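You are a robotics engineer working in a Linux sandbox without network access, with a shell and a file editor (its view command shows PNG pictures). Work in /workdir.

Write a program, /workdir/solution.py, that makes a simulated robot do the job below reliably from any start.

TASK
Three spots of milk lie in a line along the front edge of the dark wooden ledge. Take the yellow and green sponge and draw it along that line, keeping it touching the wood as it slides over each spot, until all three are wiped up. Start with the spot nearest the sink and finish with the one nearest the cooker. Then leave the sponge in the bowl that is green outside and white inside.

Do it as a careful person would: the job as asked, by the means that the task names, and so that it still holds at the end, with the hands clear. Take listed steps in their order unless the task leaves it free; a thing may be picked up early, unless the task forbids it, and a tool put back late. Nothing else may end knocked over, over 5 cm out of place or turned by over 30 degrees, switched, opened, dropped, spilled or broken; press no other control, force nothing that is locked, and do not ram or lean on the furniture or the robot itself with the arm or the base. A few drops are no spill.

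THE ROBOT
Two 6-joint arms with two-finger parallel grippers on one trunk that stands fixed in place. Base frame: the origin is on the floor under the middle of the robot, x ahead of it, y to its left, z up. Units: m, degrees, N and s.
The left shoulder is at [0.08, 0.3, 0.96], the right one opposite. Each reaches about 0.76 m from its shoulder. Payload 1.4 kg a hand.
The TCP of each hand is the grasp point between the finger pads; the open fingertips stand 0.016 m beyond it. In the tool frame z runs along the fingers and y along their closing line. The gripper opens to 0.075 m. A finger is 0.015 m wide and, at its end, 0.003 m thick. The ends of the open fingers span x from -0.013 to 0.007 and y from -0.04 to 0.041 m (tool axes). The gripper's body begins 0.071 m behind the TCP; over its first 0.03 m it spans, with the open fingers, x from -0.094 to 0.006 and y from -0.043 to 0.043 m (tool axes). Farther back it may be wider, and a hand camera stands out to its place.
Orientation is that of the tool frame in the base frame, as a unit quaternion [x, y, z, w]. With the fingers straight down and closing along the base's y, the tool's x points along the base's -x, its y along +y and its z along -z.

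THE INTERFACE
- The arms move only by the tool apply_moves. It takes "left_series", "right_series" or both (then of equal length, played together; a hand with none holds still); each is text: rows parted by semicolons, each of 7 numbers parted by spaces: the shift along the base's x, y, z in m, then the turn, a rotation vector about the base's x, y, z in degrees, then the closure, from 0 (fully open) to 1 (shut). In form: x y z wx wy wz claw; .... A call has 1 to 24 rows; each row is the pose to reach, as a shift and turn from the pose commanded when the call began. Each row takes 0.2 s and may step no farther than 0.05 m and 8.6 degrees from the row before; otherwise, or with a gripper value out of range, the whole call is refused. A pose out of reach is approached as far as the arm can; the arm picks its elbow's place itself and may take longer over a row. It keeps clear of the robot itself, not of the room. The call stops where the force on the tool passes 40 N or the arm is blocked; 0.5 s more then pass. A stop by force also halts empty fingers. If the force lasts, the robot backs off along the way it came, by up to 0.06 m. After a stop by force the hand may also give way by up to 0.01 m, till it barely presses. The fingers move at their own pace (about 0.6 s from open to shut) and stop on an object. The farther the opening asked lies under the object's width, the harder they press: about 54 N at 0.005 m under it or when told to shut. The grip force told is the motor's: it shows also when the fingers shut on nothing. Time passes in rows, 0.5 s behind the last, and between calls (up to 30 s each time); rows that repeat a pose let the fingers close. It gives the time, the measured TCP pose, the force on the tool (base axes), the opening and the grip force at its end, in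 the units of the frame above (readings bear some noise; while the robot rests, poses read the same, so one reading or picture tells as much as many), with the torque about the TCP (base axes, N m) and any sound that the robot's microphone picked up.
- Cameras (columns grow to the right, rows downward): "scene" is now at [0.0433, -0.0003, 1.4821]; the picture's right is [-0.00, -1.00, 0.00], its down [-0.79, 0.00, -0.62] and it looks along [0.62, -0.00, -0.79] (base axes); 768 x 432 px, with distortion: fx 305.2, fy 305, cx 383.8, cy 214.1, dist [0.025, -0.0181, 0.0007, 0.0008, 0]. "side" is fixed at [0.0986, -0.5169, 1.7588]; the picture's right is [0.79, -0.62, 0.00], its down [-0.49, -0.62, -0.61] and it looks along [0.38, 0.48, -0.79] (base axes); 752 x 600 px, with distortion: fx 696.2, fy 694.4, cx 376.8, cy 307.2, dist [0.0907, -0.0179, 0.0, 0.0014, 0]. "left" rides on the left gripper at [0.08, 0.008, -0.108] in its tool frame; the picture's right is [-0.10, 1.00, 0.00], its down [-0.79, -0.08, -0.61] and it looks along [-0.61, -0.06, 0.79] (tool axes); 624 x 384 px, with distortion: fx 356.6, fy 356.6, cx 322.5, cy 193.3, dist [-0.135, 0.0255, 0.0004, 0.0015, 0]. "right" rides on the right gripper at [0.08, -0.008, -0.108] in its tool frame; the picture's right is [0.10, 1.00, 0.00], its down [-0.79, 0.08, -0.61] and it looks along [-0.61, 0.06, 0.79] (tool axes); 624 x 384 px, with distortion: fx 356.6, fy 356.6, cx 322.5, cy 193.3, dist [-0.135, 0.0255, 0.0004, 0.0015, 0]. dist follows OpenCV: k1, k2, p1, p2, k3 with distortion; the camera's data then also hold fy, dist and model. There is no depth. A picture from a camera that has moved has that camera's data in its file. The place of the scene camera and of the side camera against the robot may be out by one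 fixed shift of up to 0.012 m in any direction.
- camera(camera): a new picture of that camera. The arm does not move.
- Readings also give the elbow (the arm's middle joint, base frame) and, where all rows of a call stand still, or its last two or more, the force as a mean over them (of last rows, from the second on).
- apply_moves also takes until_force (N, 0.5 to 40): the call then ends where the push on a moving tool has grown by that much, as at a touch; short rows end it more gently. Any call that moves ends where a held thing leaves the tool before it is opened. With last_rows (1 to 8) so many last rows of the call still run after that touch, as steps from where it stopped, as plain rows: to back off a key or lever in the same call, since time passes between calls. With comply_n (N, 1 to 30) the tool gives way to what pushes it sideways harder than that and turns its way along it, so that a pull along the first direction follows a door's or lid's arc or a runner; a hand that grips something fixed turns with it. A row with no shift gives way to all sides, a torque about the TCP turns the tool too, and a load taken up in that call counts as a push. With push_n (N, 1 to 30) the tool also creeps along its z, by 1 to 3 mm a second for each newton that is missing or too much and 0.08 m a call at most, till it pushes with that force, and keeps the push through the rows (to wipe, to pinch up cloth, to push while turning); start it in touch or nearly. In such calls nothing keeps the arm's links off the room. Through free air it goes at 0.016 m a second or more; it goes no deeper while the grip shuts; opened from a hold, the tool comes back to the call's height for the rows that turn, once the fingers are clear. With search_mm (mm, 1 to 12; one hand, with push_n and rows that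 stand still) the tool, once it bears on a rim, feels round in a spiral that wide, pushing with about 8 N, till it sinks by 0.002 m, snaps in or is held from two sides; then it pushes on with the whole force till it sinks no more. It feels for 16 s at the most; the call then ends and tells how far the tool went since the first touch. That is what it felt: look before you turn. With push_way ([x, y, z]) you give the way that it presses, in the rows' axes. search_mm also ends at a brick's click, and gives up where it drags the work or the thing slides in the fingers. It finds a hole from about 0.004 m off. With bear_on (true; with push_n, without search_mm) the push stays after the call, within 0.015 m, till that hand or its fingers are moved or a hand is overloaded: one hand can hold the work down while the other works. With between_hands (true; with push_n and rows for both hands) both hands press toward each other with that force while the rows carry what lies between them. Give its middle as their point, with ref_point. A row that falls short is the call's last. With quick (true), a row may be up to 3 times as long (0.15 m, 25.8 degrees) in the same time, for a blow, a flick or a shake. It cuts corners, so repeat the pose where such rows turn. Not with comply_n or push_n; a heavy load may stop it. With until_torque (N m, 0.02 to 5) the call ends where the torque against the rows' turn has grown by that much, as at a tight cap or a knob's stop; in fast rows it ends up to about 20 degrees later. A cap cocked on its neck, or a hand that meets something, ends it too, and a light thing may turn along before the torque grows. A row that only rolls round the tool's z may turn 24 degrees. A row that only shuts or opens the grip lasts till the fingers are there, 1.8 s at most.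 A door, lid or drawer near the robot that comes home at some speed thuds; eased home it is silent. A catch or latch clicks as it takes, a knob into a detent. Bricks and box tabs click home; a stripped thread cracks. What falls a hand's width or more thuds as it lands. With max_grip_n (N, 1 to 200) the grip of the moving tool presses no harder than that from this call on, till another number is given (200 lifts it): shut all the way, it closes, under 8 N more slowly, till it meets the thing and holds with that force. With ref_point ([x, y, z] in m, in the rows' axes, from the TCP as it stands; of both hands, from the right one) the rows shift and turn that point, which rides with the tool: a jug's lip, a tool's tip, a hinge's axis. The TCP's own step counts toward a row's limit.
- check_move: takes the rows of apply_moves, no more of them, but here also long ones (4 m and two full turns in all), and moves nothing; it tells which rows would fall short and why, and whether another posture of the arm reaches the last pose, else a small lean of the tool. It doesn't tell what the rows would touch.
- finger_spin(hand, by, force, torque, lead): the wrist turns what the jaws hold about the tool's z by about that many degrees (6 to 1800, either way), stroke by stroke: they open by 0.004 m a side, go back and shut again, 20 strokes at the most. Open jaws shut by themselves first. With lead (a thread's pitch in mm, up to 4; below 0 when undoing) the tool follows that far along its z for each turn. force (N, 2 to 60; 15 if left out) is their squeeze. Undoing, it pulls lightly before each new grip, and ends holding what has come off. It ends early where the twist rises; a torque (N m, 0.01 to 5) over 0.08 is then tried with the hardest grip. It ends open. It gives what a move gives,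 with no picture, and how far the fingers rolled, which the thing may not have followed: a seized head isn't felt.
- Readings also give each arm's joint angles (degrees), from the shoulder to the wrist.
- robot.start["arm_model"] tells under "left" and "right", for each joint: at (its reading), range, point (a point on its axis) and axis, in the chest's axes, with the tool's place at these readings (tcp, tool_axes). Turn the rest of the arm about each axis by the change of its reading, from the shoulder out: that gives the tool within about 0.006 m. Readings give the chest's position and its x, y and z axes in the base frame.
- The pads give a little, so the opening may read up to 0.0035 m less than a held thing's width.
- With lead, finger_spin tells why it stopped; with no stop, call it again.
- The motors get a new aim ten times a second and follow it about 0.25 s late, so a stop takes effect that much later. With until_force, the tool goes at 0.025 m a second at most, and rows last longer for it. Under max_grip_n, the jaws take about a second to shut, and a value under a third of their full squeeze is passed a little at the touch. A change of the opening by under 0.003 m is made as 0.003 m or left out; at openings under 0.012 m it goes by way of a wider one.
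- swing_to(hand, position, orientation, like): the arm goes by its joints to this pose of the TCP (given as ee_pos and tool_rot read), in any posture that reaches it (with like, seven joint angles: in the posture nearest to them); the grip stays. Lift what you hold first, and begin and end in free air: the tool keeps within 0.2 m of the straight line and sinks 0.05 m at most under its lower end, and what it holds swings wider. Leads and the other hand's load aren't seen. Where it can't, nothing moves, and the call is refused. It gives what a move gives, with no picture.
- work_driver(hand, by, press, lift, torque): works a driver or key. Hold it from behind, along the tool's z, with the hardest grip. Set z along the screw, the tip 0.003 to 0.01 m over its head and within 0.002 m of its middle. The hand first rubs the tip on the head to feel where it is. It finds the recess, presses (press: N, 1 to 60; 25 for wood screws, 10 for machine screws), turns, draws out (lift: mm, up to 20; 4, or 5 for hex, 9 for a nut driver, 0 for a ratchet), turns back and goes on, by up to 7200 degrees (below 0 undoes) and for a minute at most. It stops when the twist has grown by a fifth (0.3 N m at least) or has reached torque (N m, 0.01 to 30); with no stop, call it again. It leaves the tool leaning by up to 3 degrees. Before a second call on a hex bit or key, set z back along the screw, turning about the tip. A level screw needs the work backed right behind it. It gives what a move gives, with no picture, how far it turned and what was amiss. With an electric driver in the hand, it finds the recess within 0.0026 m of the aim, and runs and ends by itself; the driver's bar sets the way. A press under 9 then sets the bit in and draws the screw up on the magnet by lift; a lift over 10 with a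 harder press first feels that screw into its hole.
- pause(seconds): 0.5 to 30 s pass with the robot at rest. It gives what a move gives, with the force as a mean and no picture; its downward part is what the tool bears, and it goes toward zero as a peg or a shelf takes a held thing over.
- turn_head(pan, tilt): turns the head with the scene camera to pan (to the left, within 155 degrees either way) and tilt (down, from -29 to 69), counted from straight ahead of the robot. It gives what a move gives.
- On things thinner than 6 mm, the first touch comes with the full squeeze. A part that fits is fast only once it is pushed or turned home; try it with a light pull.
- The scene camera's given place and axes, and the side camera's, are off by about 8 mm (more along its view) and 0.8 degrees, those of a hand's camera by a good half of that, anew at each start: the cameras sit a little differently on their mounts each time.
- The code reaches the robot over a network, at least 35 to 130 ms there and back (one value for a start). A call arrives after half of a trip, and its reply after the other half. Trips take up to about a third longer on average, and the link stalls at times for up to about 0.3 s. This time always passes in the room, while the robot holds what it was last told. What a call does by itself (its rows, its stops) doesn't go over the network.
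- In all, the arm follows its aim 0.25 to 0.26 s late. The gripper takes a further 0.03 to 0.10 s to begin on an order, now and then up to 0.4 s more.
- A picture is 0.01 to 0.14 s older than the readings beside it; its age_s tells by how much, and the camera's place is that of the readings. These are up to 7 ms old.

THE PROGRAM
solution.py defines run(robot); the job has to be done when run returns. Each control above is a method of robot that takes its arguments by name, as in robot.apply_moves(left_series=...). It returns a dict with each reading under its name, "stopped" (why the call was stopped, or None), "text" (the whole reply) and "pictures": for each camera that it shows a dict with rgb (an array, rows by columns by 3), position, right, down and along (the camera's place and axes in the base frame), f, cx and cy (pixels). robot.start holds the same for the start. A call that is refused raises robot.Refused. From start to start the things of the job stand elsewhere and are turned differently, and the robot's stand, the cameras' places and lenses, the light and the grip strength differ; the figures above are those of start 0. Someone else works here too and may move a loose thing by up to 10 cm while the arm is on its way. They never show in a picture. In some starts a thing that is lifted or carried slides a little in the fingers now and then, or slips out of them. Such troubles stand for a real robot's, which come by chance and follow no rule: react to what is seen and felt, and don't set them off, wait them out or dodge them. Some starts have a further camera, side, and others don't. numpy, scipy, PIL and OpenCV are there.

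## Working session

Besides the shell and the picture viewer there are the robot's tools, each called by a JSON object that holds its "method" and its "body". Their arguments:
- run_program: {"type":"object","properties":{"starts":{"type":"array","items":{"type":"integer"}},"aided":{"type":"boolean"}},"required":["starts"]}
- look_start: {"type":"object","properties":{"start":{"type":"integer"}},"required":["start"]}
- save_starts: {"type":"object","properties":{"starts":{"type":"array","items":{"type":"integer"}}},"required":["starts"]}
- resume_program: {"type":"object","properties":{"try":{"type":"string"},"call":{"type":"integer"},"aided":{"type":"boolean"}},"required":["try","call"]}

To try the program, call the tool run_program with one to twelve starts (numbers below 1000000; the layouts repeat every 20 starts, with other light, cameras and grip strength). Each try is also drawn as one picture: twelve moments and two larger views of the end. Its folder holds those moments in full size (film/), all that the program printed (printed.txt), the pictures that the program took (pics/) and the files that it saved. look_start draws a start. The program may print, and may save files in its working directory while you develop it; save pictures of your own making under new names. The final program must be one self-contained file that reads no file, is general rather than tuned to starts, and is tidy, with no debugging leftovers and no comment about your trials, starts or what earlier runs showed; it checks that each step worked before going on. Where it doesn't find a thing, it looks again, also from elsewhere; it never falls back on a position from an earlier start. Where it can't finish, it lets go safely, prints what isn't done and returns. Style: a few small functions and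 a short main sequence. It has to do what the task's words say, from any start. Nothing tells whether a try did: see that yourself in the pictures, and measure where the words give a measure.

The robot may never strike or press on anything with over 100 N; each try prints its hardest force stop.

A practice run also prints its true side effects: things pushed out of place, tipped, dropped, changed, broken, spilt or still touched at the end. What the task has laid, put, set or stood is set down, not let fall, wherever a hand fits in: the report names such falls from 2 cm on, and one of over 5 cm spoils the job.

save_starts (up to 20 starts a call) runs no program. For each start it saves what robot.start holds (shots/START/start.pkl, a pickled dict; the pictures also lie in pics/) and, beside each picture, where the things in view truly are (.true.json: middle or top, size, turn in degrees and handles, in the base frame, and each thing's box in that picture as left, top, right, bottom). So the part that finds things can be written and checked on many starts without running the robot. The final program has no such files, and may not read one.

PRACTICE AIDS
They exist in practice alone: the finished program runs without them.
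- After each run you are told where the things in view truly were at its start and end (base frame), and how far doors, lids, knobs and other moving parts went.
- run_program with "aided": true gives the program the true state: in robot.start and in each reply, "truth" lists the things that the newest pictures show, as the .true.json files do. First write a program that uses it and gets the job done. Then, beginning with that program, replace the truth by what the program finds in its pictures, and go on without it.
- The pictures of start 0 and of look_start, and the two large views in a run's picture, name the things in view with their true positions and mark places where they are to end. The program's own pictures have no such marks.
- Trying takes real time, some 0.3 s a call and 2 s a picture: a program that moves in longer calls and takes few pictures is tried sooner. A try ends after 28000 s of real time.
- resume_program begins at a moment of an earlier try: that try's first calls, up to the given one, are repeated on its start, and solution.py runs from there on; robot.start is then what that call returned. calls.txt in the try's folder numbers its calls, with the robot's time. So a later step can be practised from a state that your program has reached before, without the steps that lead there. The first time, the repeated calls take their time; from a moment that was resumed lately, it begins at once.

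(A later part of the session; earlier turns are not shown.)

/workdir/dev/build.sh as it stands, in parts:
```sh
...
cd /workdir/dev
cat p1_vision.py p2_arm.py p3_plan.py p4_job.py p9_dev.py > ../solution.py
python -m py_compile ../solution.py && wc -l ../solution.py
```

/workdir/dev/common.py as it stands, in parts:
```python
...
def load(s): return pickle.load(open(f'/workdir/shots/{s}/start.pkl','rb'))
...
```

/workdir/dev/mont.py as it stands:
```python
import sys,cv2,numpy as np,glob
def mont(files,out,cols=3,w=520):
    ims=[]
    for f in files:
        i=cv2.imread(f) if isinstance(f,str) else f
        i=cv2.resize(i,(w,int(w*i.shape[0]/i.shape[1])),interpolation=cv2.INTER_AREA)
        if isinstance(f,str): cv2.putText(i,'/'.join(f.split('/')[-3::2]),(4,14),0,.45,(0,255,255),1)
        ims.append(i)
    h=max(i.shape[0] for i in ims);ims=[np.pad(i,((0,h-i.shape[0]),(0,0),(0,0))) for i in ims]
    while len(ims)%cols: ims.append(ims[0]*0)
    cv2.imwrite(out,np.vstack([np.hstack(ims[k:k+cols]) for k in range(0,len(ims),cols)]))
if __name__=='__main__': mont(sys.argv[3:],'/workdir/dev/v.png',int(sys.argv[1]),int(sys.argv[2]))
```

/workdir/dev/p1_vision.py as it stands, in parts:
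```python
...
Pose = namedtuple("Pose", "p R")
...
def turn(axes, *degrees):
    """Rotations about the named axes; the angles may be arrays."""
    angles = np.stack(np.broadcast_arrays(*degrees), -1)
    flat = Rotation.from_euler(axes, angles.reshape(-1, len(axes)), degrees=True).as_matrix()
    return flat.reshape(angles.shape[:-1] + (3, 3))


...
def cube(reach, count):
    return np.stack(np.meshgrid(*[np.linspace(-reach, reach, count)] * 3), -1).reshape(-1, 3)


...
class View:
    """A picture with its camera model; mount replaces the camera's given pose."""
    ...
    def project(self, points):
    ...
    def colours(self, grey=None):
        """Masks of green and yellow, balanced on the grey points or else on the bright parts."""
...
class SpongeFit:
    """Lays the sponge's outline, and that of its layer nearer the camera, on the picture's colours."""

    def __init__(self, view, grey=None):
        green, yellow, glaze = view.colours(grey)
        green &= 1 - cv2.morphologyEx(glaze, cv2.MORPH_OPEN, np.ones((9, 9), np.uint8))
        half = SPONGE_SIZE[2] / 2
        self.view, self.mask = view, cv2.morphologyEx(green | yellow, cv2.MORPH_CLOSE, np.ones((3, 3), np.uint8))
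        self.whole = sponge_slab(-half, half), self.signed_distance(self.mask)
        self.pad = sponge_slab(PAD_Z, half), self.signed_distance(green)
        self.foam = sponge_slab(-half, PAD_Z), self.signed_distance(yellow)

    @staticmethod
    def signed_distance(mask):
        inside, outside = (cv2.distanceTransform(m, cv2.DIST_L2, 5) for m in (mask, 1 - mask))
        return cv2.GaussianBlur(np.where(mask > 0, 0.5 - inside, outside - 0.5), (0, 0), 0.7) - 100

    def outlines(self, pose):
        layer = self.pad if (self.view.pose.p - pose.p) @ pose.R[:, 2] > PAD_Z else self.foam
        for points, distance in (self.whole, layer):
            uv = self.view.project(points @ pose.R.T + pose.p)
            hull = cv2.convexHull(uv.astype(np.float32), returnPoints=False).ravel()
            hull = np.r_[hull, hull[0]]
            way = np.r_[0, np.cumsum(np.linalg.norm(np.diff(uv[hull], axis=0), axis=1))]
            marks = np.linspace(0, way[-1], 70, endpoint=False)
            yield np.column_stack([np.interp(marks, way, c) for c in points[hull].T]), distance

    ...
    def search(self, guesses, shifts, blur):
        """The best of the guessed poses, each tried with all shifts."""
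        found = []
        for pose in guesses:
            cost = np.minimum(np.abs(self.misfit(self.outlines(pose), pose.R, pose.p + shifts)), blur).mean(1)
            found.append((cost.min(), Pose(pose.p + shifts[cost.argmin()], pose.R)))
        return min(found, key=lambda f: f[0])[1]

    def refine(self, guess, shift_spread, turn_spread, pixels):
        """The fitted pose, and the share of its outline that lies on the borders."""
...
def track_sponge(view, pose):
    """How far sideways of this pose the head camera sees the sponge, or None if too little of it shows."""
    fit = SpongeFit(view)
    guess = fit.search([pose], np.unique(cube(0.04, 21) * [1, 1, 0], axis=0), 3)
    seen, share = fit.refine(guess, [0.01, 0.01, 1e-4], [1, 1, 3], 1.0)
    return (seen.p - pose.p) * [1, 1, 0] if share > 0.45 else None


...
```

```bash
cd /workdir && cat runs/004_start2/printed.txt | cut -c1-250; ls runs/004_start2 runs/004_start2/pics | head -80
```

```text
         #1 l rows=10 t=3.3 p=[0.2501, 0.4804, 1.019] ang=[30.  19.8  0.2] F=[1.3, -0.4, 0.2] w=0.0749 gf=0.0  
         #2 r rows=7 t=5.3 p=[0.2704, -0.3995, 1.0181] ang=[-10.1  19.4  -0.3] F=[-1.9, 1.8, -3.9] w=0.0749 gf=0.0  
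         #4 pic 0 scene sponge [0.441, -0.038, 0.926] yaw 6 top 0.942 bowl [0.497, -0.203, 0.944]
[   6.4] scene sponge=Sponge(p=array([ 0.4321, -0.0288,  0.91  ]), yaw=6.6272818634440505, rest=0) bowl=[ 0.492 -0.194  0.978] spots=[[0.474, 0.355], [0.474, 0.233], [0.473, 0.111]] milk=3
[   6.4] fetch left 0.033 Held(ang=[-0. 30.  0.] p=[-0.004   0.      0.0244] yaw=7 rest=0) (0.132, left, Held(ang=[-0. 30.  0.] p=[-0.004   0.      0.0244] yaw=7 rest=0), [ 0.4637 -0.02    0.91  ], -50.000)
         #5 l rows=18 t=11.6 p=[0.3862, -0.01, 0.9954] ang=[ 6.3 29.9 -0.7] F=[-5.0, 7.9, -4.5] w=0.0749 gf=0.1  
         #6 pic 1 left sponge [0.441, -0.038, 0.926] yaw 6 top 0.942 bowl [0.497, -0.203, 0.944]
[  11.6] sight offset [ 11.5 -24.    5.3] twist [3.3 1.9 1. ] share 0.886 left pose=[0.3747 0.014  0.9901] ang=[ 7.3 28.4  2.8] lag=[-0.7  0.9  2. ] F=[-5.0, 7.9, -4.5] w=0.0749 gf=0.1
         #7 l rows=4 t=13.1 p=[0.4214, -0.0525, 0.9773] ang=[ 5.9 31.9 -3.6] F=[-6.4, 8.3, -3.7] w=0.0749 gf=0.1  
         #8 l rows=2 t=14.1 p=[0.4195, -0.0554, 0.9758] ang=[ 5.6 31.9 -3.6] F=[-2.4, 2.1, -0.2] w=0.0749 gf=0.0  
         #9 l rows=2 t=15.0 p=[0.421, -0.0569, 0.9757] ang=[ 5.5 32.1 -4. ] F=[0.0, 1.2, 1.5] w=0.0749 gf=0.0  
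         #10 l rows=2 t=15.9 p=[0.4201, -0.0558, 0.9669] ang=[ 5.6 31.7 -3.4] F=[2.0, -1.4, 0.9] w=0.0749 gf=0.1  
         #11 pic 2 left sponge [0.441, -0.038, 0.926] yaw 6 top 0.942 bowl [0.497, -0.203, 0.944]
[  15.9] sight offset [  8.6 -24.1   7.6] twist [3.6 1.8 0.6] share 1.000 left pose=[ 0.4115 -0.0317  0.9593] ang=[ 6.2 30.3  0.4] lag=[1.5 1.5 1.1] F=[2.0, -1.4, 0.9] w=0.0749 gf=0.1
         #12 l rows=4 t=17.4 p=[0.436, -0.0549, 0.9494] ang=[ 5.8 32.1 -4.2] F=[-0.4, -0.7, 2.0] w=0.0749 gf=0.0  
         #13 pic 3 left sponge [0.441, -0.038, 0.926] yaw 6 top 0.942 bowl [0.497, -0.203, 0.944]
[  17.4] sight offset [  9.8 -22.2   7.1] twist [3.9 2.  0.8] share 0.971 left pose=[ 0.4262 -0.0327  0.9423] ang=[ 6.7 30.5 -0.1] lag=[-0.8 -1.5  7.4] F=[-0.4, -0.7, 2.0] w=0.0749 gf=0.0
         #14 l rows=1 t=18.3 p=[0.4362, -0.0522, 0.9398] ang=[ 6.1 31.7 -3.8] F=[1.6, -3.3, 1.4] w=0.0749 gf=0.0  
         #15 l rows=2 t=19.2 p=[0.4364, -0.0518, 0.9397] ang=[ 6.  31.4 -3.8] F=[-2.2, 0.9, -1.0] w=0.0749 gf=0.1  
         #16 l rows=2 t=20.1 p=[0.439, -0.0505, 0.9429] ang=[ 6.1 31.7 -4.1] F=[-3.2, 2.3, -0.9] w=0.0749 gf=0.1  
         #17 l rows=2 t=21.1 p=[0.4392, -0.0512, 0.9436] ang=[ 6.1 31.8 -4.1] F=[-1.5, -0.4, 0.6] w=0.0749 gf=0.1  
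         #18 l rows=3 t=22.5 p=[0.4399, -0.0513, 0.9454] ang=[ 5.8 31.9 -4.3] F=[-0.4, 0.0, -1.3] w=0.0407 gf=8.4 stopped in row 3 (left hand): the held thing left the tool; the commanded pose is now the measured one ['stopped in row 3 (left hand): t
Setback: stopped in row 3 (left hand): the held thing left the tool; the commanded pose is now the measured one
         #19 l rows=3 t=23.8 p=[0.4397, -0.0517, 0.9456] ang=[ 5.8 31.9 -4.3] F=[0.7, -0.2, 0.1] w=0.0749 gf=0.1  
         #20 l rows=6 t=25.6 p=[0.3997, -0.0355, 1.0048] ang=[ 5.8 31.4 -4. ] F=[6.1, -6.9, 4.6] w=0.0749 gf=0.1  
         #21 l rows=18 t=29.8 p=[0.259, 0.4572, 1.0257] ang=[29.6 19.8 -4. ] F=[-2.8, -3.2, -3.8] w=0.0749 gf=0.2  
         #22 r rows=3 t=30.9 p=[0.2707, -0.3997, 1.0187] ang=[-10.1  19.6  -0.4] F=[0.7, -0.2, 0.1] w=0.0749 gf=0.1  
         #24 pic 4 scene sponge [0.441, -0.038, 0.926] yaw 6 top 0.942 bowl [0.497, -0.203, 0.944]
[  31.9] scene sponge=Sponge(p=array([ 0.4324, -0.0292,  0.91  ]), yaw=6.375087119142627, rest=0) bowl=[ 0.493 -0.194  0.978] spots=[[0.474, 0.355], [0.474, 0.233], [0.473, 0.111]] milk=3
[  31.9] fetch left 0.033 Held(ang=[-0. 30.  0.] p=[-0.004   0.      0.0244] yaw=6 rest=0) (0.132, left, Held(ang=[-0. 30.  0.] p=[-0.004   0.      0.0244] yaw=6 rest=0), [ 0.4637 -0.02    0.91  ], -50.000)
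         #25 l rows=18 t=37.2 p=[0.3965, -0.0319, 1.0032] ang=[ 5.5 31.7 -4.3] F=[-5.2, 7.5, -4.1] w=0.0749 gf=0.0  
         #26 pic 5 left sponge [0.441, -0.038, 0.926] yaw 6 top 0.942 bowl [0.497, -0.203, 0.944]
[  37.2] sight offset [ 10.1 -23.3   7.2] twist [3.6 1.6 0.2] share 1.000 left pose=[ 0.3864 -0.0086  0.996 ] ang=[ 5.7 30.5 -0.5] lag=[-0.5  1.5  2.7] F=[-5.2, 7.5, -4.1] w=0.0749 gf=0.0
         #27 l rows=3 t=38.4 p=[0.4188, -0.0549, 0.9791] ang=[ 5.8 31.4 -4.1] F=[-8.6, 10.8, -4.7] w=0.0749 gf=0.0  
         #28 l rows=2 t=39.4 p=[0.4192, -0.0547, 0.9774] ang=[ 5.9 31.3 -4. ] F=[-1.7, 2.2, -0.9] w=0.0749 gf=0.1  
         #29 pic 6 left sponge [0.441, -0.038, 0.926] yaw 6 top 0.942 bowl [0.497, -0.203, 0.944]
[  39.4] sight offset [  9.9 -22.6   7.4] twist [ 3.5  1.8 -0. ] share 0.971 left pose=[ 0.4093 -0.0321  0.97  ] ang=[ 5.9 29.8 -0.4] lag=[-0.1  0.7  5.4] F=[-1.7, 2.2, -0.9] w=0.0749 gf=0.1
         #30 l rows=4 t=40.9 p=[0.4371, -0.0542, 0.9501] ang=[ 6.4 31.8 -4.1] F=[2.1, -3.3, 2.8] w=0.0749 gf=0.0  
         #31 pic 7 left sponge [0.441, -0.038, 0.926] yaw 6 top 0.942 bowl [0.497, -0.203, 0.944]
[  40.9] sight offset [  9.8 -22.2   7.3] twist [3.7 1.9 0.3] share 0.964 left pose=[ 0.4273 -0.032   0.9428] ang=[ 6.7 30.3 -0.2] lag=[-1.2 -1.9  8.4] F=[2.1, -3.3, 2.8] w=0.0749 gf=0.0
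         #32 l rows=1 t=41.7 p=[0.4373, -0.0534, 0.94] ang=[ 6.1 31.6 -3.6] F=[2.4, -4.5, 2.6] w=0.0749 gf=0.1  
         #33 l rows=2 t=42.7 p=[0.4376, -0.0531, 0.94] ang=[ 6.  31.4 -3.8] F=[2.6, -2.9, 0.6] w=0.0749 gf=0.2  
         #34 l rows=2 t=43.6 p=[0.438, -0.0521, 0.9399] ang=[ 6.  31.3 -3.7] F=[0.0, -0.6, -1.0] w=0.0749 gf=0.0  
         #35 l rows=3 t=45.0 p=[0.4375, -0.0513, 0.9436] ang=[ 6.  31.3 -3.7] F=[-2.9, 2.1, -1.9] w=0.0421 gf=7.2  
         #36 l rows=4 t=46.3 p=[0.4164, -0.0322, 0.9673] ang=[ 6.  30.9 -3. ] F=[6.7, -7.2, 2.7] w=0.0421 gf=8.1  
[  46.3] lane 0.095 5
         #37 l rows=6 t=48.2 p=[0.5735, 0.0508, 0.9773] ang=[-24.2  39.2  -2.3] F=[-13.0, 5.3, -4.4] w=0.0421 gf=8.0  
         #38 l rows=16 t=51.9 p=[0.4826, 0.4102, 0.9708] ang=[ 0.1 31.6 -3.7] F=[7.5, 1.7, 1.5] w=0.0421 gf=7.4  
         #39 l rows=2 t=52.9 p=[0.4804, 0.4097, 0.9548] ang=[-0.1 31.2 -3.8] F=[5.2, 0.8, 0.1] w=0.0421 gf=7.6  
         #40 l rows=2 t=53.8 p=[0.4804, 0.4109, 0.9551] ang=[-0.1 31.4 -3.8] F=[2.9, 0.1, -0.8] w=0.0421 gf=7.4  
         #41 pic 8 scene sponge [0.481, 0.403, 0.942] yaw 0 top 0.962 bowl [0.497, -0.203, 0.944]
[  53.8] align None
         #42 l rows=1 t=54.7 p=[0.4798, 0.4104, 0.9463] ang=[-0.1 31.5 -3.8] F=[3.5, 1.6, 0.2] w=0.0421 gf=7.1  
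         #43 l rows=2 t=55.7 p=[0.4799, 0.4106, 0.943] ang=[-0.1 31.6 -3.7] F=[2.4, 0.1, 0.4] w=0.0421 gf=7.3  
         #44 l rows=2 t=56.6 p=[0.4803, 0.4105, 0.9408] ang=[-0.2 31.7 -3.6] F=[2.2, 1.0, 1.7] w=0.0421 gf=8.0  
         #45 l rows=2 t=57.5 p=[0.4808, 0.411, 0.9382] ang=[-0.2 32.1 -3.5] F=[4.1, 0.8, 2.8] w=0.0421 gf=8.3  
         #46 l rows=2 t=58.5 p=[0.4809, 0.4111, 0.9379] ang=[-0.  32.2 -3.4] F=[3.7, 1.3, 5.5] w=0.0421 gf=7.5  
         #47 l rows=2 t=59.4 p=[0.4808, 0.4111, 0.9377] ang=[-0.  32.3 -3.4] F=[4.1, 0.7, 6.3] w=0.0421 gf=7.8  
[  59.4] depth 0.014 0
         #48 l rows=8 t=61.6 p=[0.4884, 0.3503, 0.9378] ang=[ 1.2 34.3 -0.5] F=[3.2, 3.1, 3.4] w=0.0421 gf=9.4  
[  61.6] stroke left pose=[0.4786 0.3725 0.9305] ang=[ 1.5 32.5  3.3] lag=[ 8.6 17.5 10.1] F=[3.2, 3.1, 3.4] w=0.0421 gf=9.4
         #49 l rows=13 t=64.7 p=[0.4855, 0.2236, 0.9379] ang=[ 0.7 34.4 -1.9] F=[-3.6, 4.0, 0.5] w=0.0421 gf=7.6  
[  64.7] stroke left pose=[0.4757 0.2458 0.9306] ang=[ 1.1 32.5  1.8] lag=[ 5.7 12.8 10.2] F=[-3.6, 4.0, 0.5] w=0.0421 gf=7.6
         #50 l rows=13 t=67.8 p=[0.4834, 0.101, 0.9378] ang=[ 0.7 34.1 -2.3] F=[-6.3, 7.2, 0.8] w=0.0421 gf=8.3  
[  67.8] stroke left pose=[0.4736 0.1232 0.9305] ang=[ 1.1 32.2  1.5] lag=[ 4.6 12.2 10.1] F=[-6.3, 7.2, 0.8] w=0.0421 gf=8.3
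         #51 l rows=7 t=69.8 p=[0.4839, 0.0325, 0.9384] ang=[ 0.4 33.9 -2.7] F=[-6.7, 7.3, -0.2] w=0.0421 gf=8.2  
[  69.8] stroke left pose=[0.4741 0.0547 0.9311] ang=[ 0.7 31.9  1. ] lag=[ 5.4 10.  10.7] F=[-6.7, 7.3, -0.2] w=0.0421 gf=8.2
         #52 l rows=5 t=71.3 p=[0.4594, 0.0475, 0.9631] ang=[ 0.4 33.5 -2.3] F=[6.3, -4.0, 2.3] w=0.0421 gf=7.7  
[  71.3] hand over 0.580 [0.4637 0.06   0.91  ] 30.000
         #53 l rows=5 t=73.3 p=[0.4436, 0.0524, 0.9733] ang=[29.4 29.4 -4.6] F=[-0.8, 1.7, -1.5] w=0.0421 gf=7.9  
         #54 l rows=3 t=74.4 p=[0.469, 0.0362, 0.9529] ang=[29.7 29.6 -4.9] F=[-8.6, 5.8, -3.9] w=0.0421 gf=8.0  
         #55 l rows=1 t=75.2 p=[0.4701, 0.0355, 0.9468] ang=[29.7 29.6 -4.9] F=[0.9, -1.1, 2.5] w=0.0421 gf=7.6  
         #56 l rows=2 t=76.1 p=[0.4695, 0.0349, 0.9421] ang=[29.6 29.6 -4.9] F=[-0.6, 0.6, 1.5] w=0.0421 gf=7.4  
         #57 l rows=3 t=77.5 p=[0.4695, 0.0351, 0.9412] ang=[29.5 29.8 -4.6] F=[-1.9, 2.1, 0.4] w=0.0749 gf=0.0  
         #58 l rows=6 t=79.2 p=[0.4297, 0.0392, 1.0005] ang=[29.3 29.3 -4.4] F=[8.2, -8.4, 3.8] w=0.0749 gf=0.0  
         #59 l rows=16 t=83.0 p=[0.258, 0.4559, 1.0241] ang=[29.8 19.8 -4. ] F=[0.2, -0.9, -0.6] w=0.0749 gf=0.0  
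         #61 pic 9 scene sponge [0.473, 0.047, 0.926] yaw 30 top 0.942 bowl [0.497, -0.203, 0.944]
[  84.0] scene sponge=Sponge(p=array([0.4652, 0.0568, 0.91  ]), yaw=29.86662549129051, rest=0) bowl=[ 0.49  -0.193  0.978] spots=[[0.474, 0.355], [0.474, 0.233], [0.473, 0.111]] milk=0
[  84.0] fetch right 0.495 Held(ang=[-0. 30.  0.] p=[-0.004   0.      0.0244] yaw=30 rest=0) (0.536, right, Held(ang=[-0. 30.  0.] p=[-0.004   0.      0.0244] yaw=30 rest=0), [0.4637 0.06   0.91  ], 30.000)
         #62 r rows=16 t=89.2 p=[0.4228, 0.022, 0.997] ang=[29.2 30.  -0.2] F=[-8.5, -7.9, -4.6] w=0.0749 gf=0.0  
         #63 pic 10 right sponge [0.473, 0.047, 0.926] yaw 30 top 0.942 bowl [0.497, -0.203, 0.944]
[  89.2] sight offset [14.1 -4.6 -0.2] twist [ 0.5 -1.1  2.2] share 1.000 right pose=[0.4087 0.0266 0.9972] ang=[31.4 31.2 -0.3] lag=[ 0.4 -3.   3.6] F=[-8.5, -7.9, -4.6] w=0.0749 gf=0.0
         #64 r rows=4 t=90.7 p=[0.4581, 0.0408, 0.9707] ang=[27.8 28.6 -0.5] F=[-6.4, -6.1, -3.7] w=0.0749 gf=0.1  
         #65 r rows=2 t=91.6 p=[0.4588, 0.0407, 0.9702] ang=[27.7 28.7 -0.4] F=[-1.5, 0.1, 1.0] w=0.0749 gf=0.1  
         #66 r rows=2 t=92.6 p=[0.4591, 0.0408, 0.9682] ang=[27.7 28.6 -0.5] F=[0.6, 0.4, 1.5] w=0.0749 gf=0.0  
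         #67 pic 11 right sponge [0.473, 0.047, 0.926] yaw 30 top 0.942 bowl [0.497, -0.203, 0.944]
[  92.6] sight offset [13.4 -5.2 -0.7] twist [ 0.4 -1.   2.7] share 0.986 right pose=[0.4457 0.046  0.9689] ang=[30.4 29.6 -0.6] lag=[-0.5  1.1  4.7] F=[0.6, 0.4, 1.5] w=0.0749 gf=0.0
         #68 r rows=4 t=94.1 p=[0.4757, 0.0506, 0.935] ang=[27.1 28.9 -0.4] F=[8.3, 7.3, 2.2] w=0.0749 gf=0.2  
         #69 pic 12 right sponge [0.473, 0.047, 0.926] yaw 30 top 0.942 bowl [0.497, -0.203, 0.944]
[  94.1] sight offset [12.1 -5.1 -0.4] twist [ 0.7 -1.   3.1] share 0.936 right pose=[0.4636 0.0557 0.9354] ang=[30.2 30.1 -0.3] lag=[0.5 1.  1.3] F=[8.3, 7.3, 2.2] w=0.0749 gf=0.2
         #70 r rows=1 t=95.0 p=[0.4748, 0.0503, 0.9336] ang=[26.9 28.6 -0.3] F=[-6.7, -5.6, -0.9] w=0.0749 gf=0.0  
         #71 r rows=3 t=96.6 p=[0.4742, 0.0507, 0.9365] ang=[26.9 28.8 -0.2] F=[0.7, -0.2, 0.6] w=0.0407 gf=8.0 stopped in row 3 (right hand): the held thing left the tool; the commanded pose is now the measured one ['stopped in row 3 (right hand): t
Setback: stopped in row 3 (right hand): the held thing left the tool; the commanded pose is now the measured one
         #72 l rows=3 t=97.8 p=[0.2585, 0.4562, 1.0247] ang=[29.8 19.9 -3.9] F=[-0.5, 0.1, 0.4] w=0.0749 gf=0.1  
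         #73 r rows=3 t=99.1 p=[0.4742, 0.0508, 0.9365] ang=[26.9 28.8 -0.2] F=[0.0, 0.1, 0.1] w=0.0749 gf=0.0  
         #74 r rows=6 t=100.8 p=[0.4386, 0.0219, 0.9955] ang=[27.2 28.5 -0.2] F=[6.7, 5.8, 3.8] w=0.0749 gf=0.1  
         #75 r rows=16 t=104.6 p=[0.2812, -0.4052, 1.0181] ang=[-13.4  19.3  -1.5] F=[-0.9, 2.0, -1.6] w=0.0749 gf=0.1  
         #77 pic 13 scene sponge [0.473, 0.047, 0.926] yaw 30 top 0.942 bowl [0.497, -0.203, 0.944]
[ 105.6] scene sponge=Sponge(p=array([0.4654, 0.0567, 0.91  ]), yaw=29.724345552051663, rest=0) bowl=[ 0.493 -0.194  0.978] spots=[[0.474, 0.355], [0.474, 0.233], [0.473, 0.111]] milk=0
[ 105.6] fetch right 0.618 Held(ang=[-0. 34.  0.] p=[-0.004   0.      0.0242] yaw=30 rest=0) (0.620, left, Held(ang=[-0. 30.  0.] p=[-0.004   0.      0.0244] yaw=30 rest=0), [0.4637 0.04   0.91  ], 20.000)
         #78 r rows=15 t=110.7 p=[0.4332, 0.0173, 0.996] ang=[26.  33.1 -0. ] F=[-6.3, -7.3, -2.9] w=0.0749 gf=0.1  
         #79 pic 14 right sponge [0.473, 0.047, 0.926] yaw 30 top 0.942 bowl [0.497, -0.203, 0.944]
[ 110.7] sight offset [13.9 -3.4 -0.2] twist [ 0.3 -1.1  2.3] share 1.000 right pose=[0.4193 0.0207 0.9962] ang=[28.3 34.3 -0.3] lag=[ 1.4 -1.   3.2] F=[-6.3, -7.3, -2.9] w=0.0749 gf=0.1
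         #80 r rows=3 t=112.0 p=[0.4547, 0.0375, 0.9701] ang=[26.6 32.8 -0.1] F=[-6.5, -5.9, -2.5] w=0.0749 gf=0.1  
         #81 r rows=2 t=112.9 p=[0.4559, 0.0396, 0.969] ang=[26.7 32.9 -0.1] F=[-3.7, -3.8, -1.9] w=0.0749 gf=0.1  
         #82 pic 15 right sponge [0.473, 0.047, 0.926] yaw 30 top 0.942 bowl [0.497, -0.203, 0.944]
[ 112.9] sight offset [12.4 -2.7 -0.2] twist [ 0.2 -1.   2.4] share 1.000 right pose=[0.4435 0.0423 0.9692] ang=[29.1 33.9 -0.4] lag=[-1.2 -3.   3.1] F=[-3.7, -3.8, -1.9] w=0.0749 gf=0.1
         #83 r rows=4 t=114.4 p=[0.4704, 0.0507, 0.9364] ang=[26.9 32.8  0.2] F=[-4.3, -4.4, -0.9] w=0.0749 gf=0.0  
         #84 pic 16 right sponge [0.473, 0.047, 0.926] yaw 30 top 0.942 bowl [0.497, -0.203, 0.944]
[ 114.4] sight offset [14.7 -4.6 -2.8] twist [ 2.2 -3.1  4.6] share 0.736 right pose=[0.4557 0.0553 0.9392] ang=[31.6 36.6  0.6] lag=[-3.9 -1.4  2.5] F=[-4.3, -4.4, -0.9] w=0.0749 gf=0.0
         #85 r rows=1 t=115.4 p=[0.4752, 0.0524, 0.9349] ang=[26.  30.6 -0.3] F=[1.3, 2.2, 0.6] w=0.0749 gf=0.0  
         #86 r rows=2 t=116.4 p=[0.4767, 0.0508, 0.9328] ang=[25.8 30.6 -0.4] F=[2.0, 0.9, 1.3] w=0.0749 gf=0.1  
         #87 r rows=3 t=117.7 p=[0.4769, 0.0506, 0.9332] ang=[25.7 30.6 -0.3] F=[-3.6, -2.7, 1.0] w=0.0421 gf=7.6  
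         #88 r rows=4 t=119.2 p=[0.4526, 0.0306, 0.9544] ang=[25.7 29.1 -0.8] F=[9.4, 9.0, 2.3] w=0.0421 gf=7.5  
         #89 pic 17 scene sponge [0.45, 0.026, 0.945] yaw 29 top 0.963 bowl [0.497, -0.203, 0.944]
[ 119.2] bowl None [ 0.493 -0.194  0.978]
         #90 r rows=12 t=122.6 p=[0.4986, -0.2001, 1.0185] ang=[ 8.9 29.8 -1.9] F=[-8.8, -1.0, -5.0] w=0.0421 gf=8.0  
         #91 r rows=1 t=123.3 p=[0.4986, -0.2002, 1.0186] ang=[ 8.9 29.8 -1.9] F=[-5.6, -0.9, -2.2] w=0.0421 gf=7.7  
         #92 r rows=2 t=124.2 p=[0.5052, -0.1986, 1.0181] ang=[ 8.8 30.2 -1.8] F=[-5.0, 0.2, -1.4] w=0.0421 gf=7.5  
         #93 pic 18 scene sponge [0.501, -0.199, 1.013] yaw 12 top 1.031 bowl [0.497, -0.203, 0.944]
[ 124.2] align None
         #94 pic 19 scene sponge [0.501, -0.199, 1.013] yaw 12 top 1.031 bowl [0.497, -0.203, 0.944]
[ 124.2] bowl over [ 0.492 -0.194  0.978] [ 0.493 -0.194  0.978]
         #95 r rows=1 t=125.5 p=[0.5033, -0.1991, 1.0131] ang=[ 8.9 29.6 -1.8] F=[8.5, 3.2, 3.7] w=0.0421 gf=7.8  
         #96 r rows=2 t=126.4 p=[0.5029, -0.2, 1.0158] ang=[ 8.9 29.6 -1.8] F=[-2.2, 0.0, -2.4] w=0.0421 gf=7.0  
         #97 r rows=9 t=128.8 p=[0.5037, -0.1995, 0.9539] ang=[ 8.9 29.6 -1.8] F=[5.5, 1.9, 2.2] w=0.0421 gf=7.8  
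[ 128.8] down right pose=[ 0.489  -0.1949  0.9567] ang=[13.5 33.1 -0.2] lag=[-0.1  0.  -3.5] F=[5.5, 1.9, 2.2] w=0.0421 gf=7.8
         #98 r rows=3 t=130.1 p=[0.5027, -0.1998, 0.9535] ang=[ 9.  29.8 -1.9] F=[3.2, 0.8, 0.9] w=0.0749 gf=0.0  
         #99 r rows=6 t=131.9 p=[0.4555, -0.211, 1.0152] ang=[ 9.1 30.  -2. ] F=[4.6, 0.0, -0.1] w=0.0749 gf=0.1  
         #100 r rows=9 t=134.2 p=[0.2856, -0.4061, 1.0178] ang=[-14.6  17.6  -3.1] F=[-0.5, -0.9, -0.5] w=0.0749 gf=0.0  
         #102 pic 20 scene sponge [0.498, -0.202, 0.95] yaw 13 top 0.968 bowl [0.497, -0.203, 0.944]
[ 135.3] scene sponge=None bowl=[ 0.488 -0.194  0.978] spots=[[0.474, 0.355], [0.474, 0.233], [0.473, 0.111]] milk=0
runs/004_start2:
calls.txt
film
film.png
log.pkl
pics
printed.txt
solution.py

runs/004_start2/pics:
000_left.json
000_left.png
000_right.json
000_right.png
000_scene.json
000_scene.png
000_side.json
000_side.png
005_scene.json
005_scene.png
008_left.json
008_left.png
013_left.json
013_left.png
016_left.json
016_left.png
029_scene.json
029_scene.png
032_left.json
032_left.png
035_left.json
035_left.png
037_left.json
037_left.png
050_scene.json
050_scene.png
075_scene.json
075_scene.png
078_right.json
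078_right.png
082_right.json
082_right.png
084_right.json
084_right.png
094_scene.json
094_scene.png
096_right.json
096_right.png
100_right.json
100_right.png
102_right.json
102_right.png
108_scene.json
108_scene.png
112_scene.json
112_scene.png
113_scene.json
113_scene.png
122_scene.json
122_scene.png
```

View /workdir/runs/004_start2/film.png

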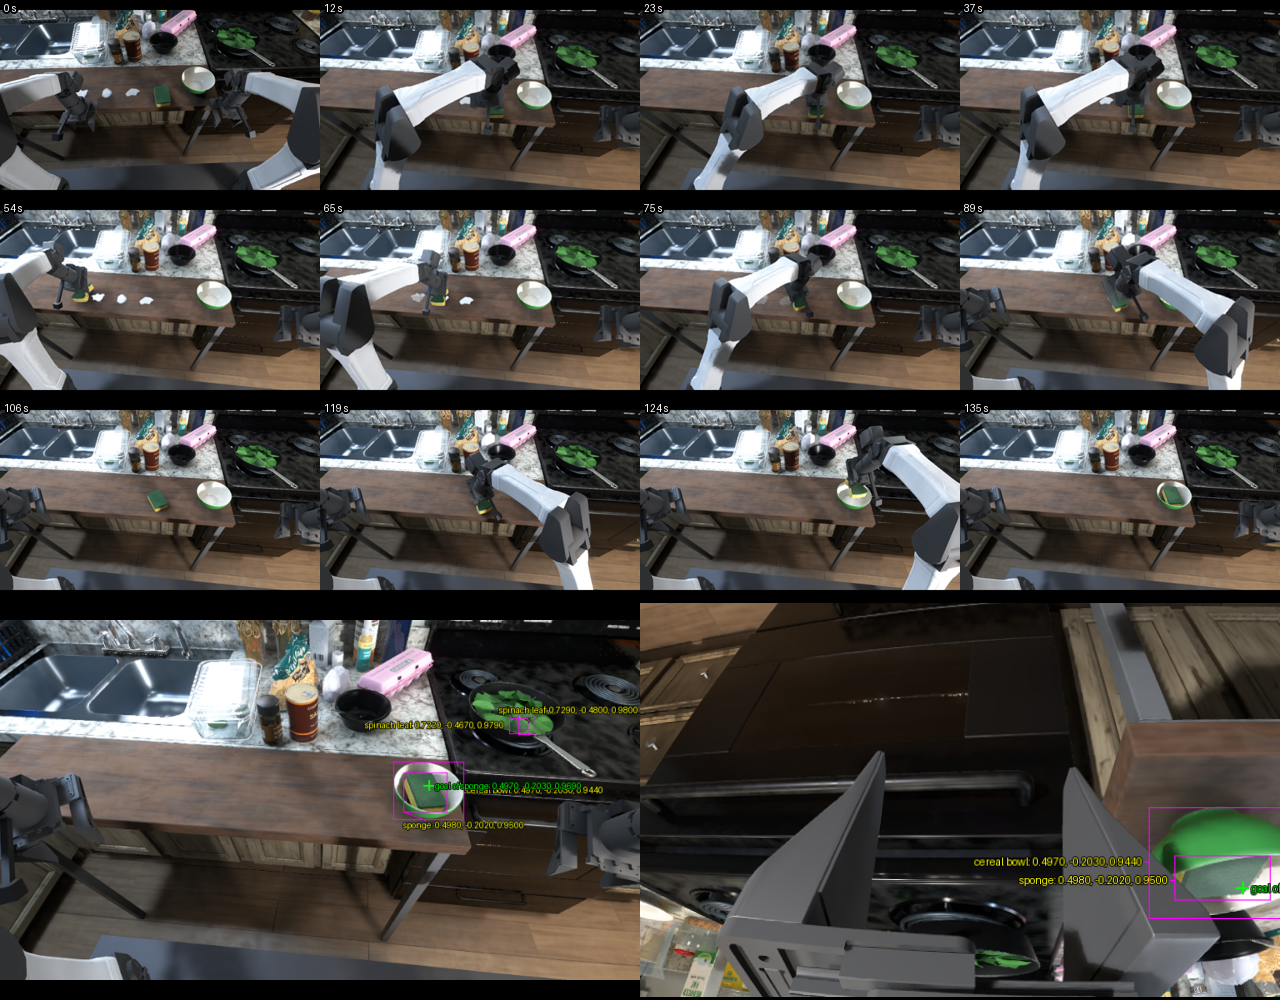

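```bash
cd /workdir && cat > dev/crop.py <<'EOF'
import sys,cv2,numpy as np
sys.path.insert(0,'/workdir/dev')
from mont import mont
# crop.py file:x:y ... -> 4x crops of 160x120
ims=[]
for a in sys.argv[1:]:
    f,x,y=a.split(':');x=int(x);y=int(y);i=cv2.imread(f)
    ims.append(cv2.resize(i[max(y-60,0):y+60,max(x-80,0):x+80],(640,480),interpolation=cv2.INTER_CUBIC))
mont(ims,'/workdir/dev/v.png',min(len(ims),2),640)
EOF
P=runs/004_start2/pics; python dev/crop.py $P/050_scene.png:210:200 $P/112_scene.png:510:180 $P/108_scene.png:400:200 $P/122_scene.png:510:200; cat runs/004_start2/calls.txt | sed -n 20,26p | cut -c1-300
```

```text
20 25.6 s apply_moves
21 29.8 s apply_moves
22 30.9 s apply_moves
23 31.9 s turn_head
24 32.0 s camera
25 37.2 s apply_moves
26 37.2 s camera
```

View /workdir/dev/v.png

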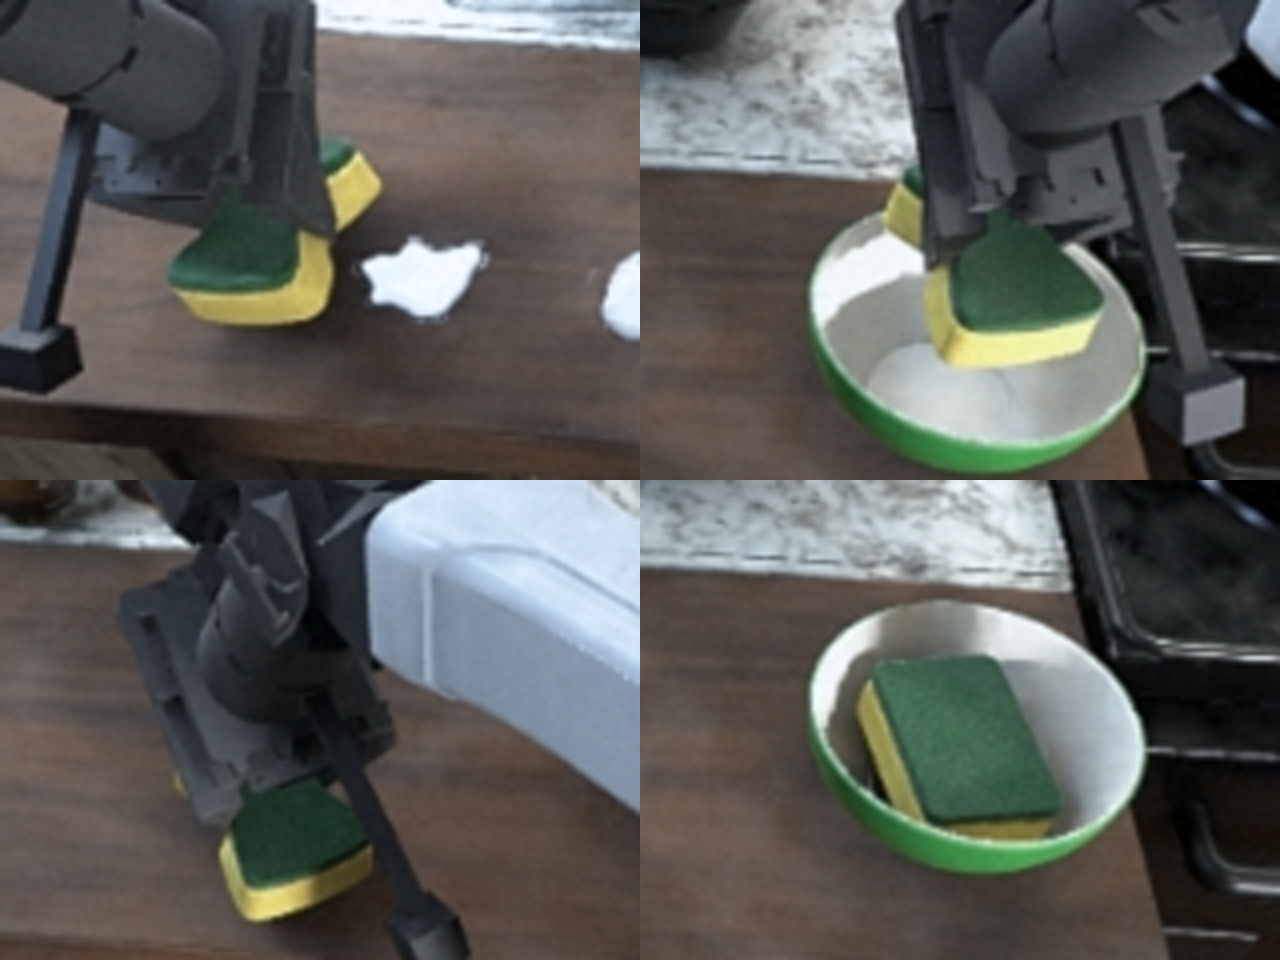

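```bash
cd /workdir/dev && python - <<'EOF'
s=open('p1_vision.py').read()
s=s.replace('''    """Lays the sponge's outline, and that of its layer nearer the camera, on the picture's colours."""

    def __init__(self, view, grey=None):
        green, yellow, glaze = view.colours(grey)''','''    """Lays the sponge's outline, and that of its layer nearer the camera, on the picture's colours.

    What lies beyond hidden_from along the sponge's length is left out.
    """

    def __init__(self, view, grey=None, hidden_from=np.inf):
        self.hidden_from = hidden_from
        green, yellow, glaze = view.colours(grey)''')
s=s.replace('''            yield np.column_stack([np.interp(marks, way, c) for c in points[hull].T]), distance''','''            outline = np.column_stack([np.interp(marks, way, c) for c in points[hull].T])
            yield outline[outline[:, 0] < self.hidden_from], distance''')
s=s.replace('''    """How far sideways of this pose the head camera sees the sponge, or None if too little of it shows."""
    fit = SpongeFit(view)''','''    """How far sideways of this pose the head camera sees the held sponge's near end, or None if it is hidden."""
    fit = SpongeFit(view, hidden_from=-0.022)''')
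open('p1_vision.py','w').write(s)
EOF
cat > t5.py <<'EOF'
import sys
exec(open('p1_vision.py').read())
import pickle
from mont import mont
L=pickle.load(open('../runs/004_start2/log.pkl','rb'))
ims=[]
for i,yaw in ((8,0),(17,29),(18,12)):
    r=L[i][2];v=View(r['pictures']['scene']);t=[t for t in r['truth'] if t['name']=='sponge'][0]
    c=np.array(t['centre'])+[-.009,.009,0]
    for d in ([0,0,0],[.015,.02,0],[-.02,-.02,.005]):
        pose=Pose(c+d,turn('Z',yaw))
        fit = SpongeFit(v, hidden_from=-0.022)
        guess = fit.search([pose], np.unique(cube(0.04, 21) * [1, 1, 0], axis=0), 3)
        seen, share = fit.refine(guess, [0.01, 0.01, 1e-4], [1, 1, 3], 1.0)
        print(i,d,((seen.p-c)*1000).round(1),share)
    im=cv2.resize(r['pictures']['scene']['rgb'][...,::-1].copy(),None,fx=5,fy=5,interpolation=cv2.INTER_CUBIC)
    for o,_ in fit.outlines(seen):
        for u in v.project(o@seen.R.T+seen.p): cv2.circle(im,tuple((u*5+2).astype(int)),2,(0,0,255),-1)
    u=(v.project(seen.p)*5).astype(int);ims.append(im[u[1]-200:u[1]+200,u[0]-200:u[0]+200])
mont(ims,'v.png',3,400)
EOF
python t5.py
```

```text
8 [0, 0, 0] [ 3.4 -0.1 -0. ] 0.7636363636363637
8 [0.015, 0.02, 0] [ 3.1 -0.5 -0. ] 0.7636363636363637
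8 [-0.02, -0.02, 0.005] [-0.2 -4.5  5. ] 0.7636363636363637
17 [0, 0, 0] [ 2.9  3.  -0. ] 0.7090909090909091
17 [0.015, 0.02, 0] [ 2.9  2.8 -0. ] 0.7090909090909091
17 [-0.02, -0.02, 0.005] [-0.6  3.3  5. ] 0.6666666666666666
18 [0, 0, 0] [ 6.4  0.7 -0. ] 0.6181818181818182
18 [0.015, 0.02, 0] [7.1 0.  0. ] 0.6909090909090909
18 [-0.02, -0.02, 0.005] [-59.6  15.5   5. ] 0.5636363636363636
```

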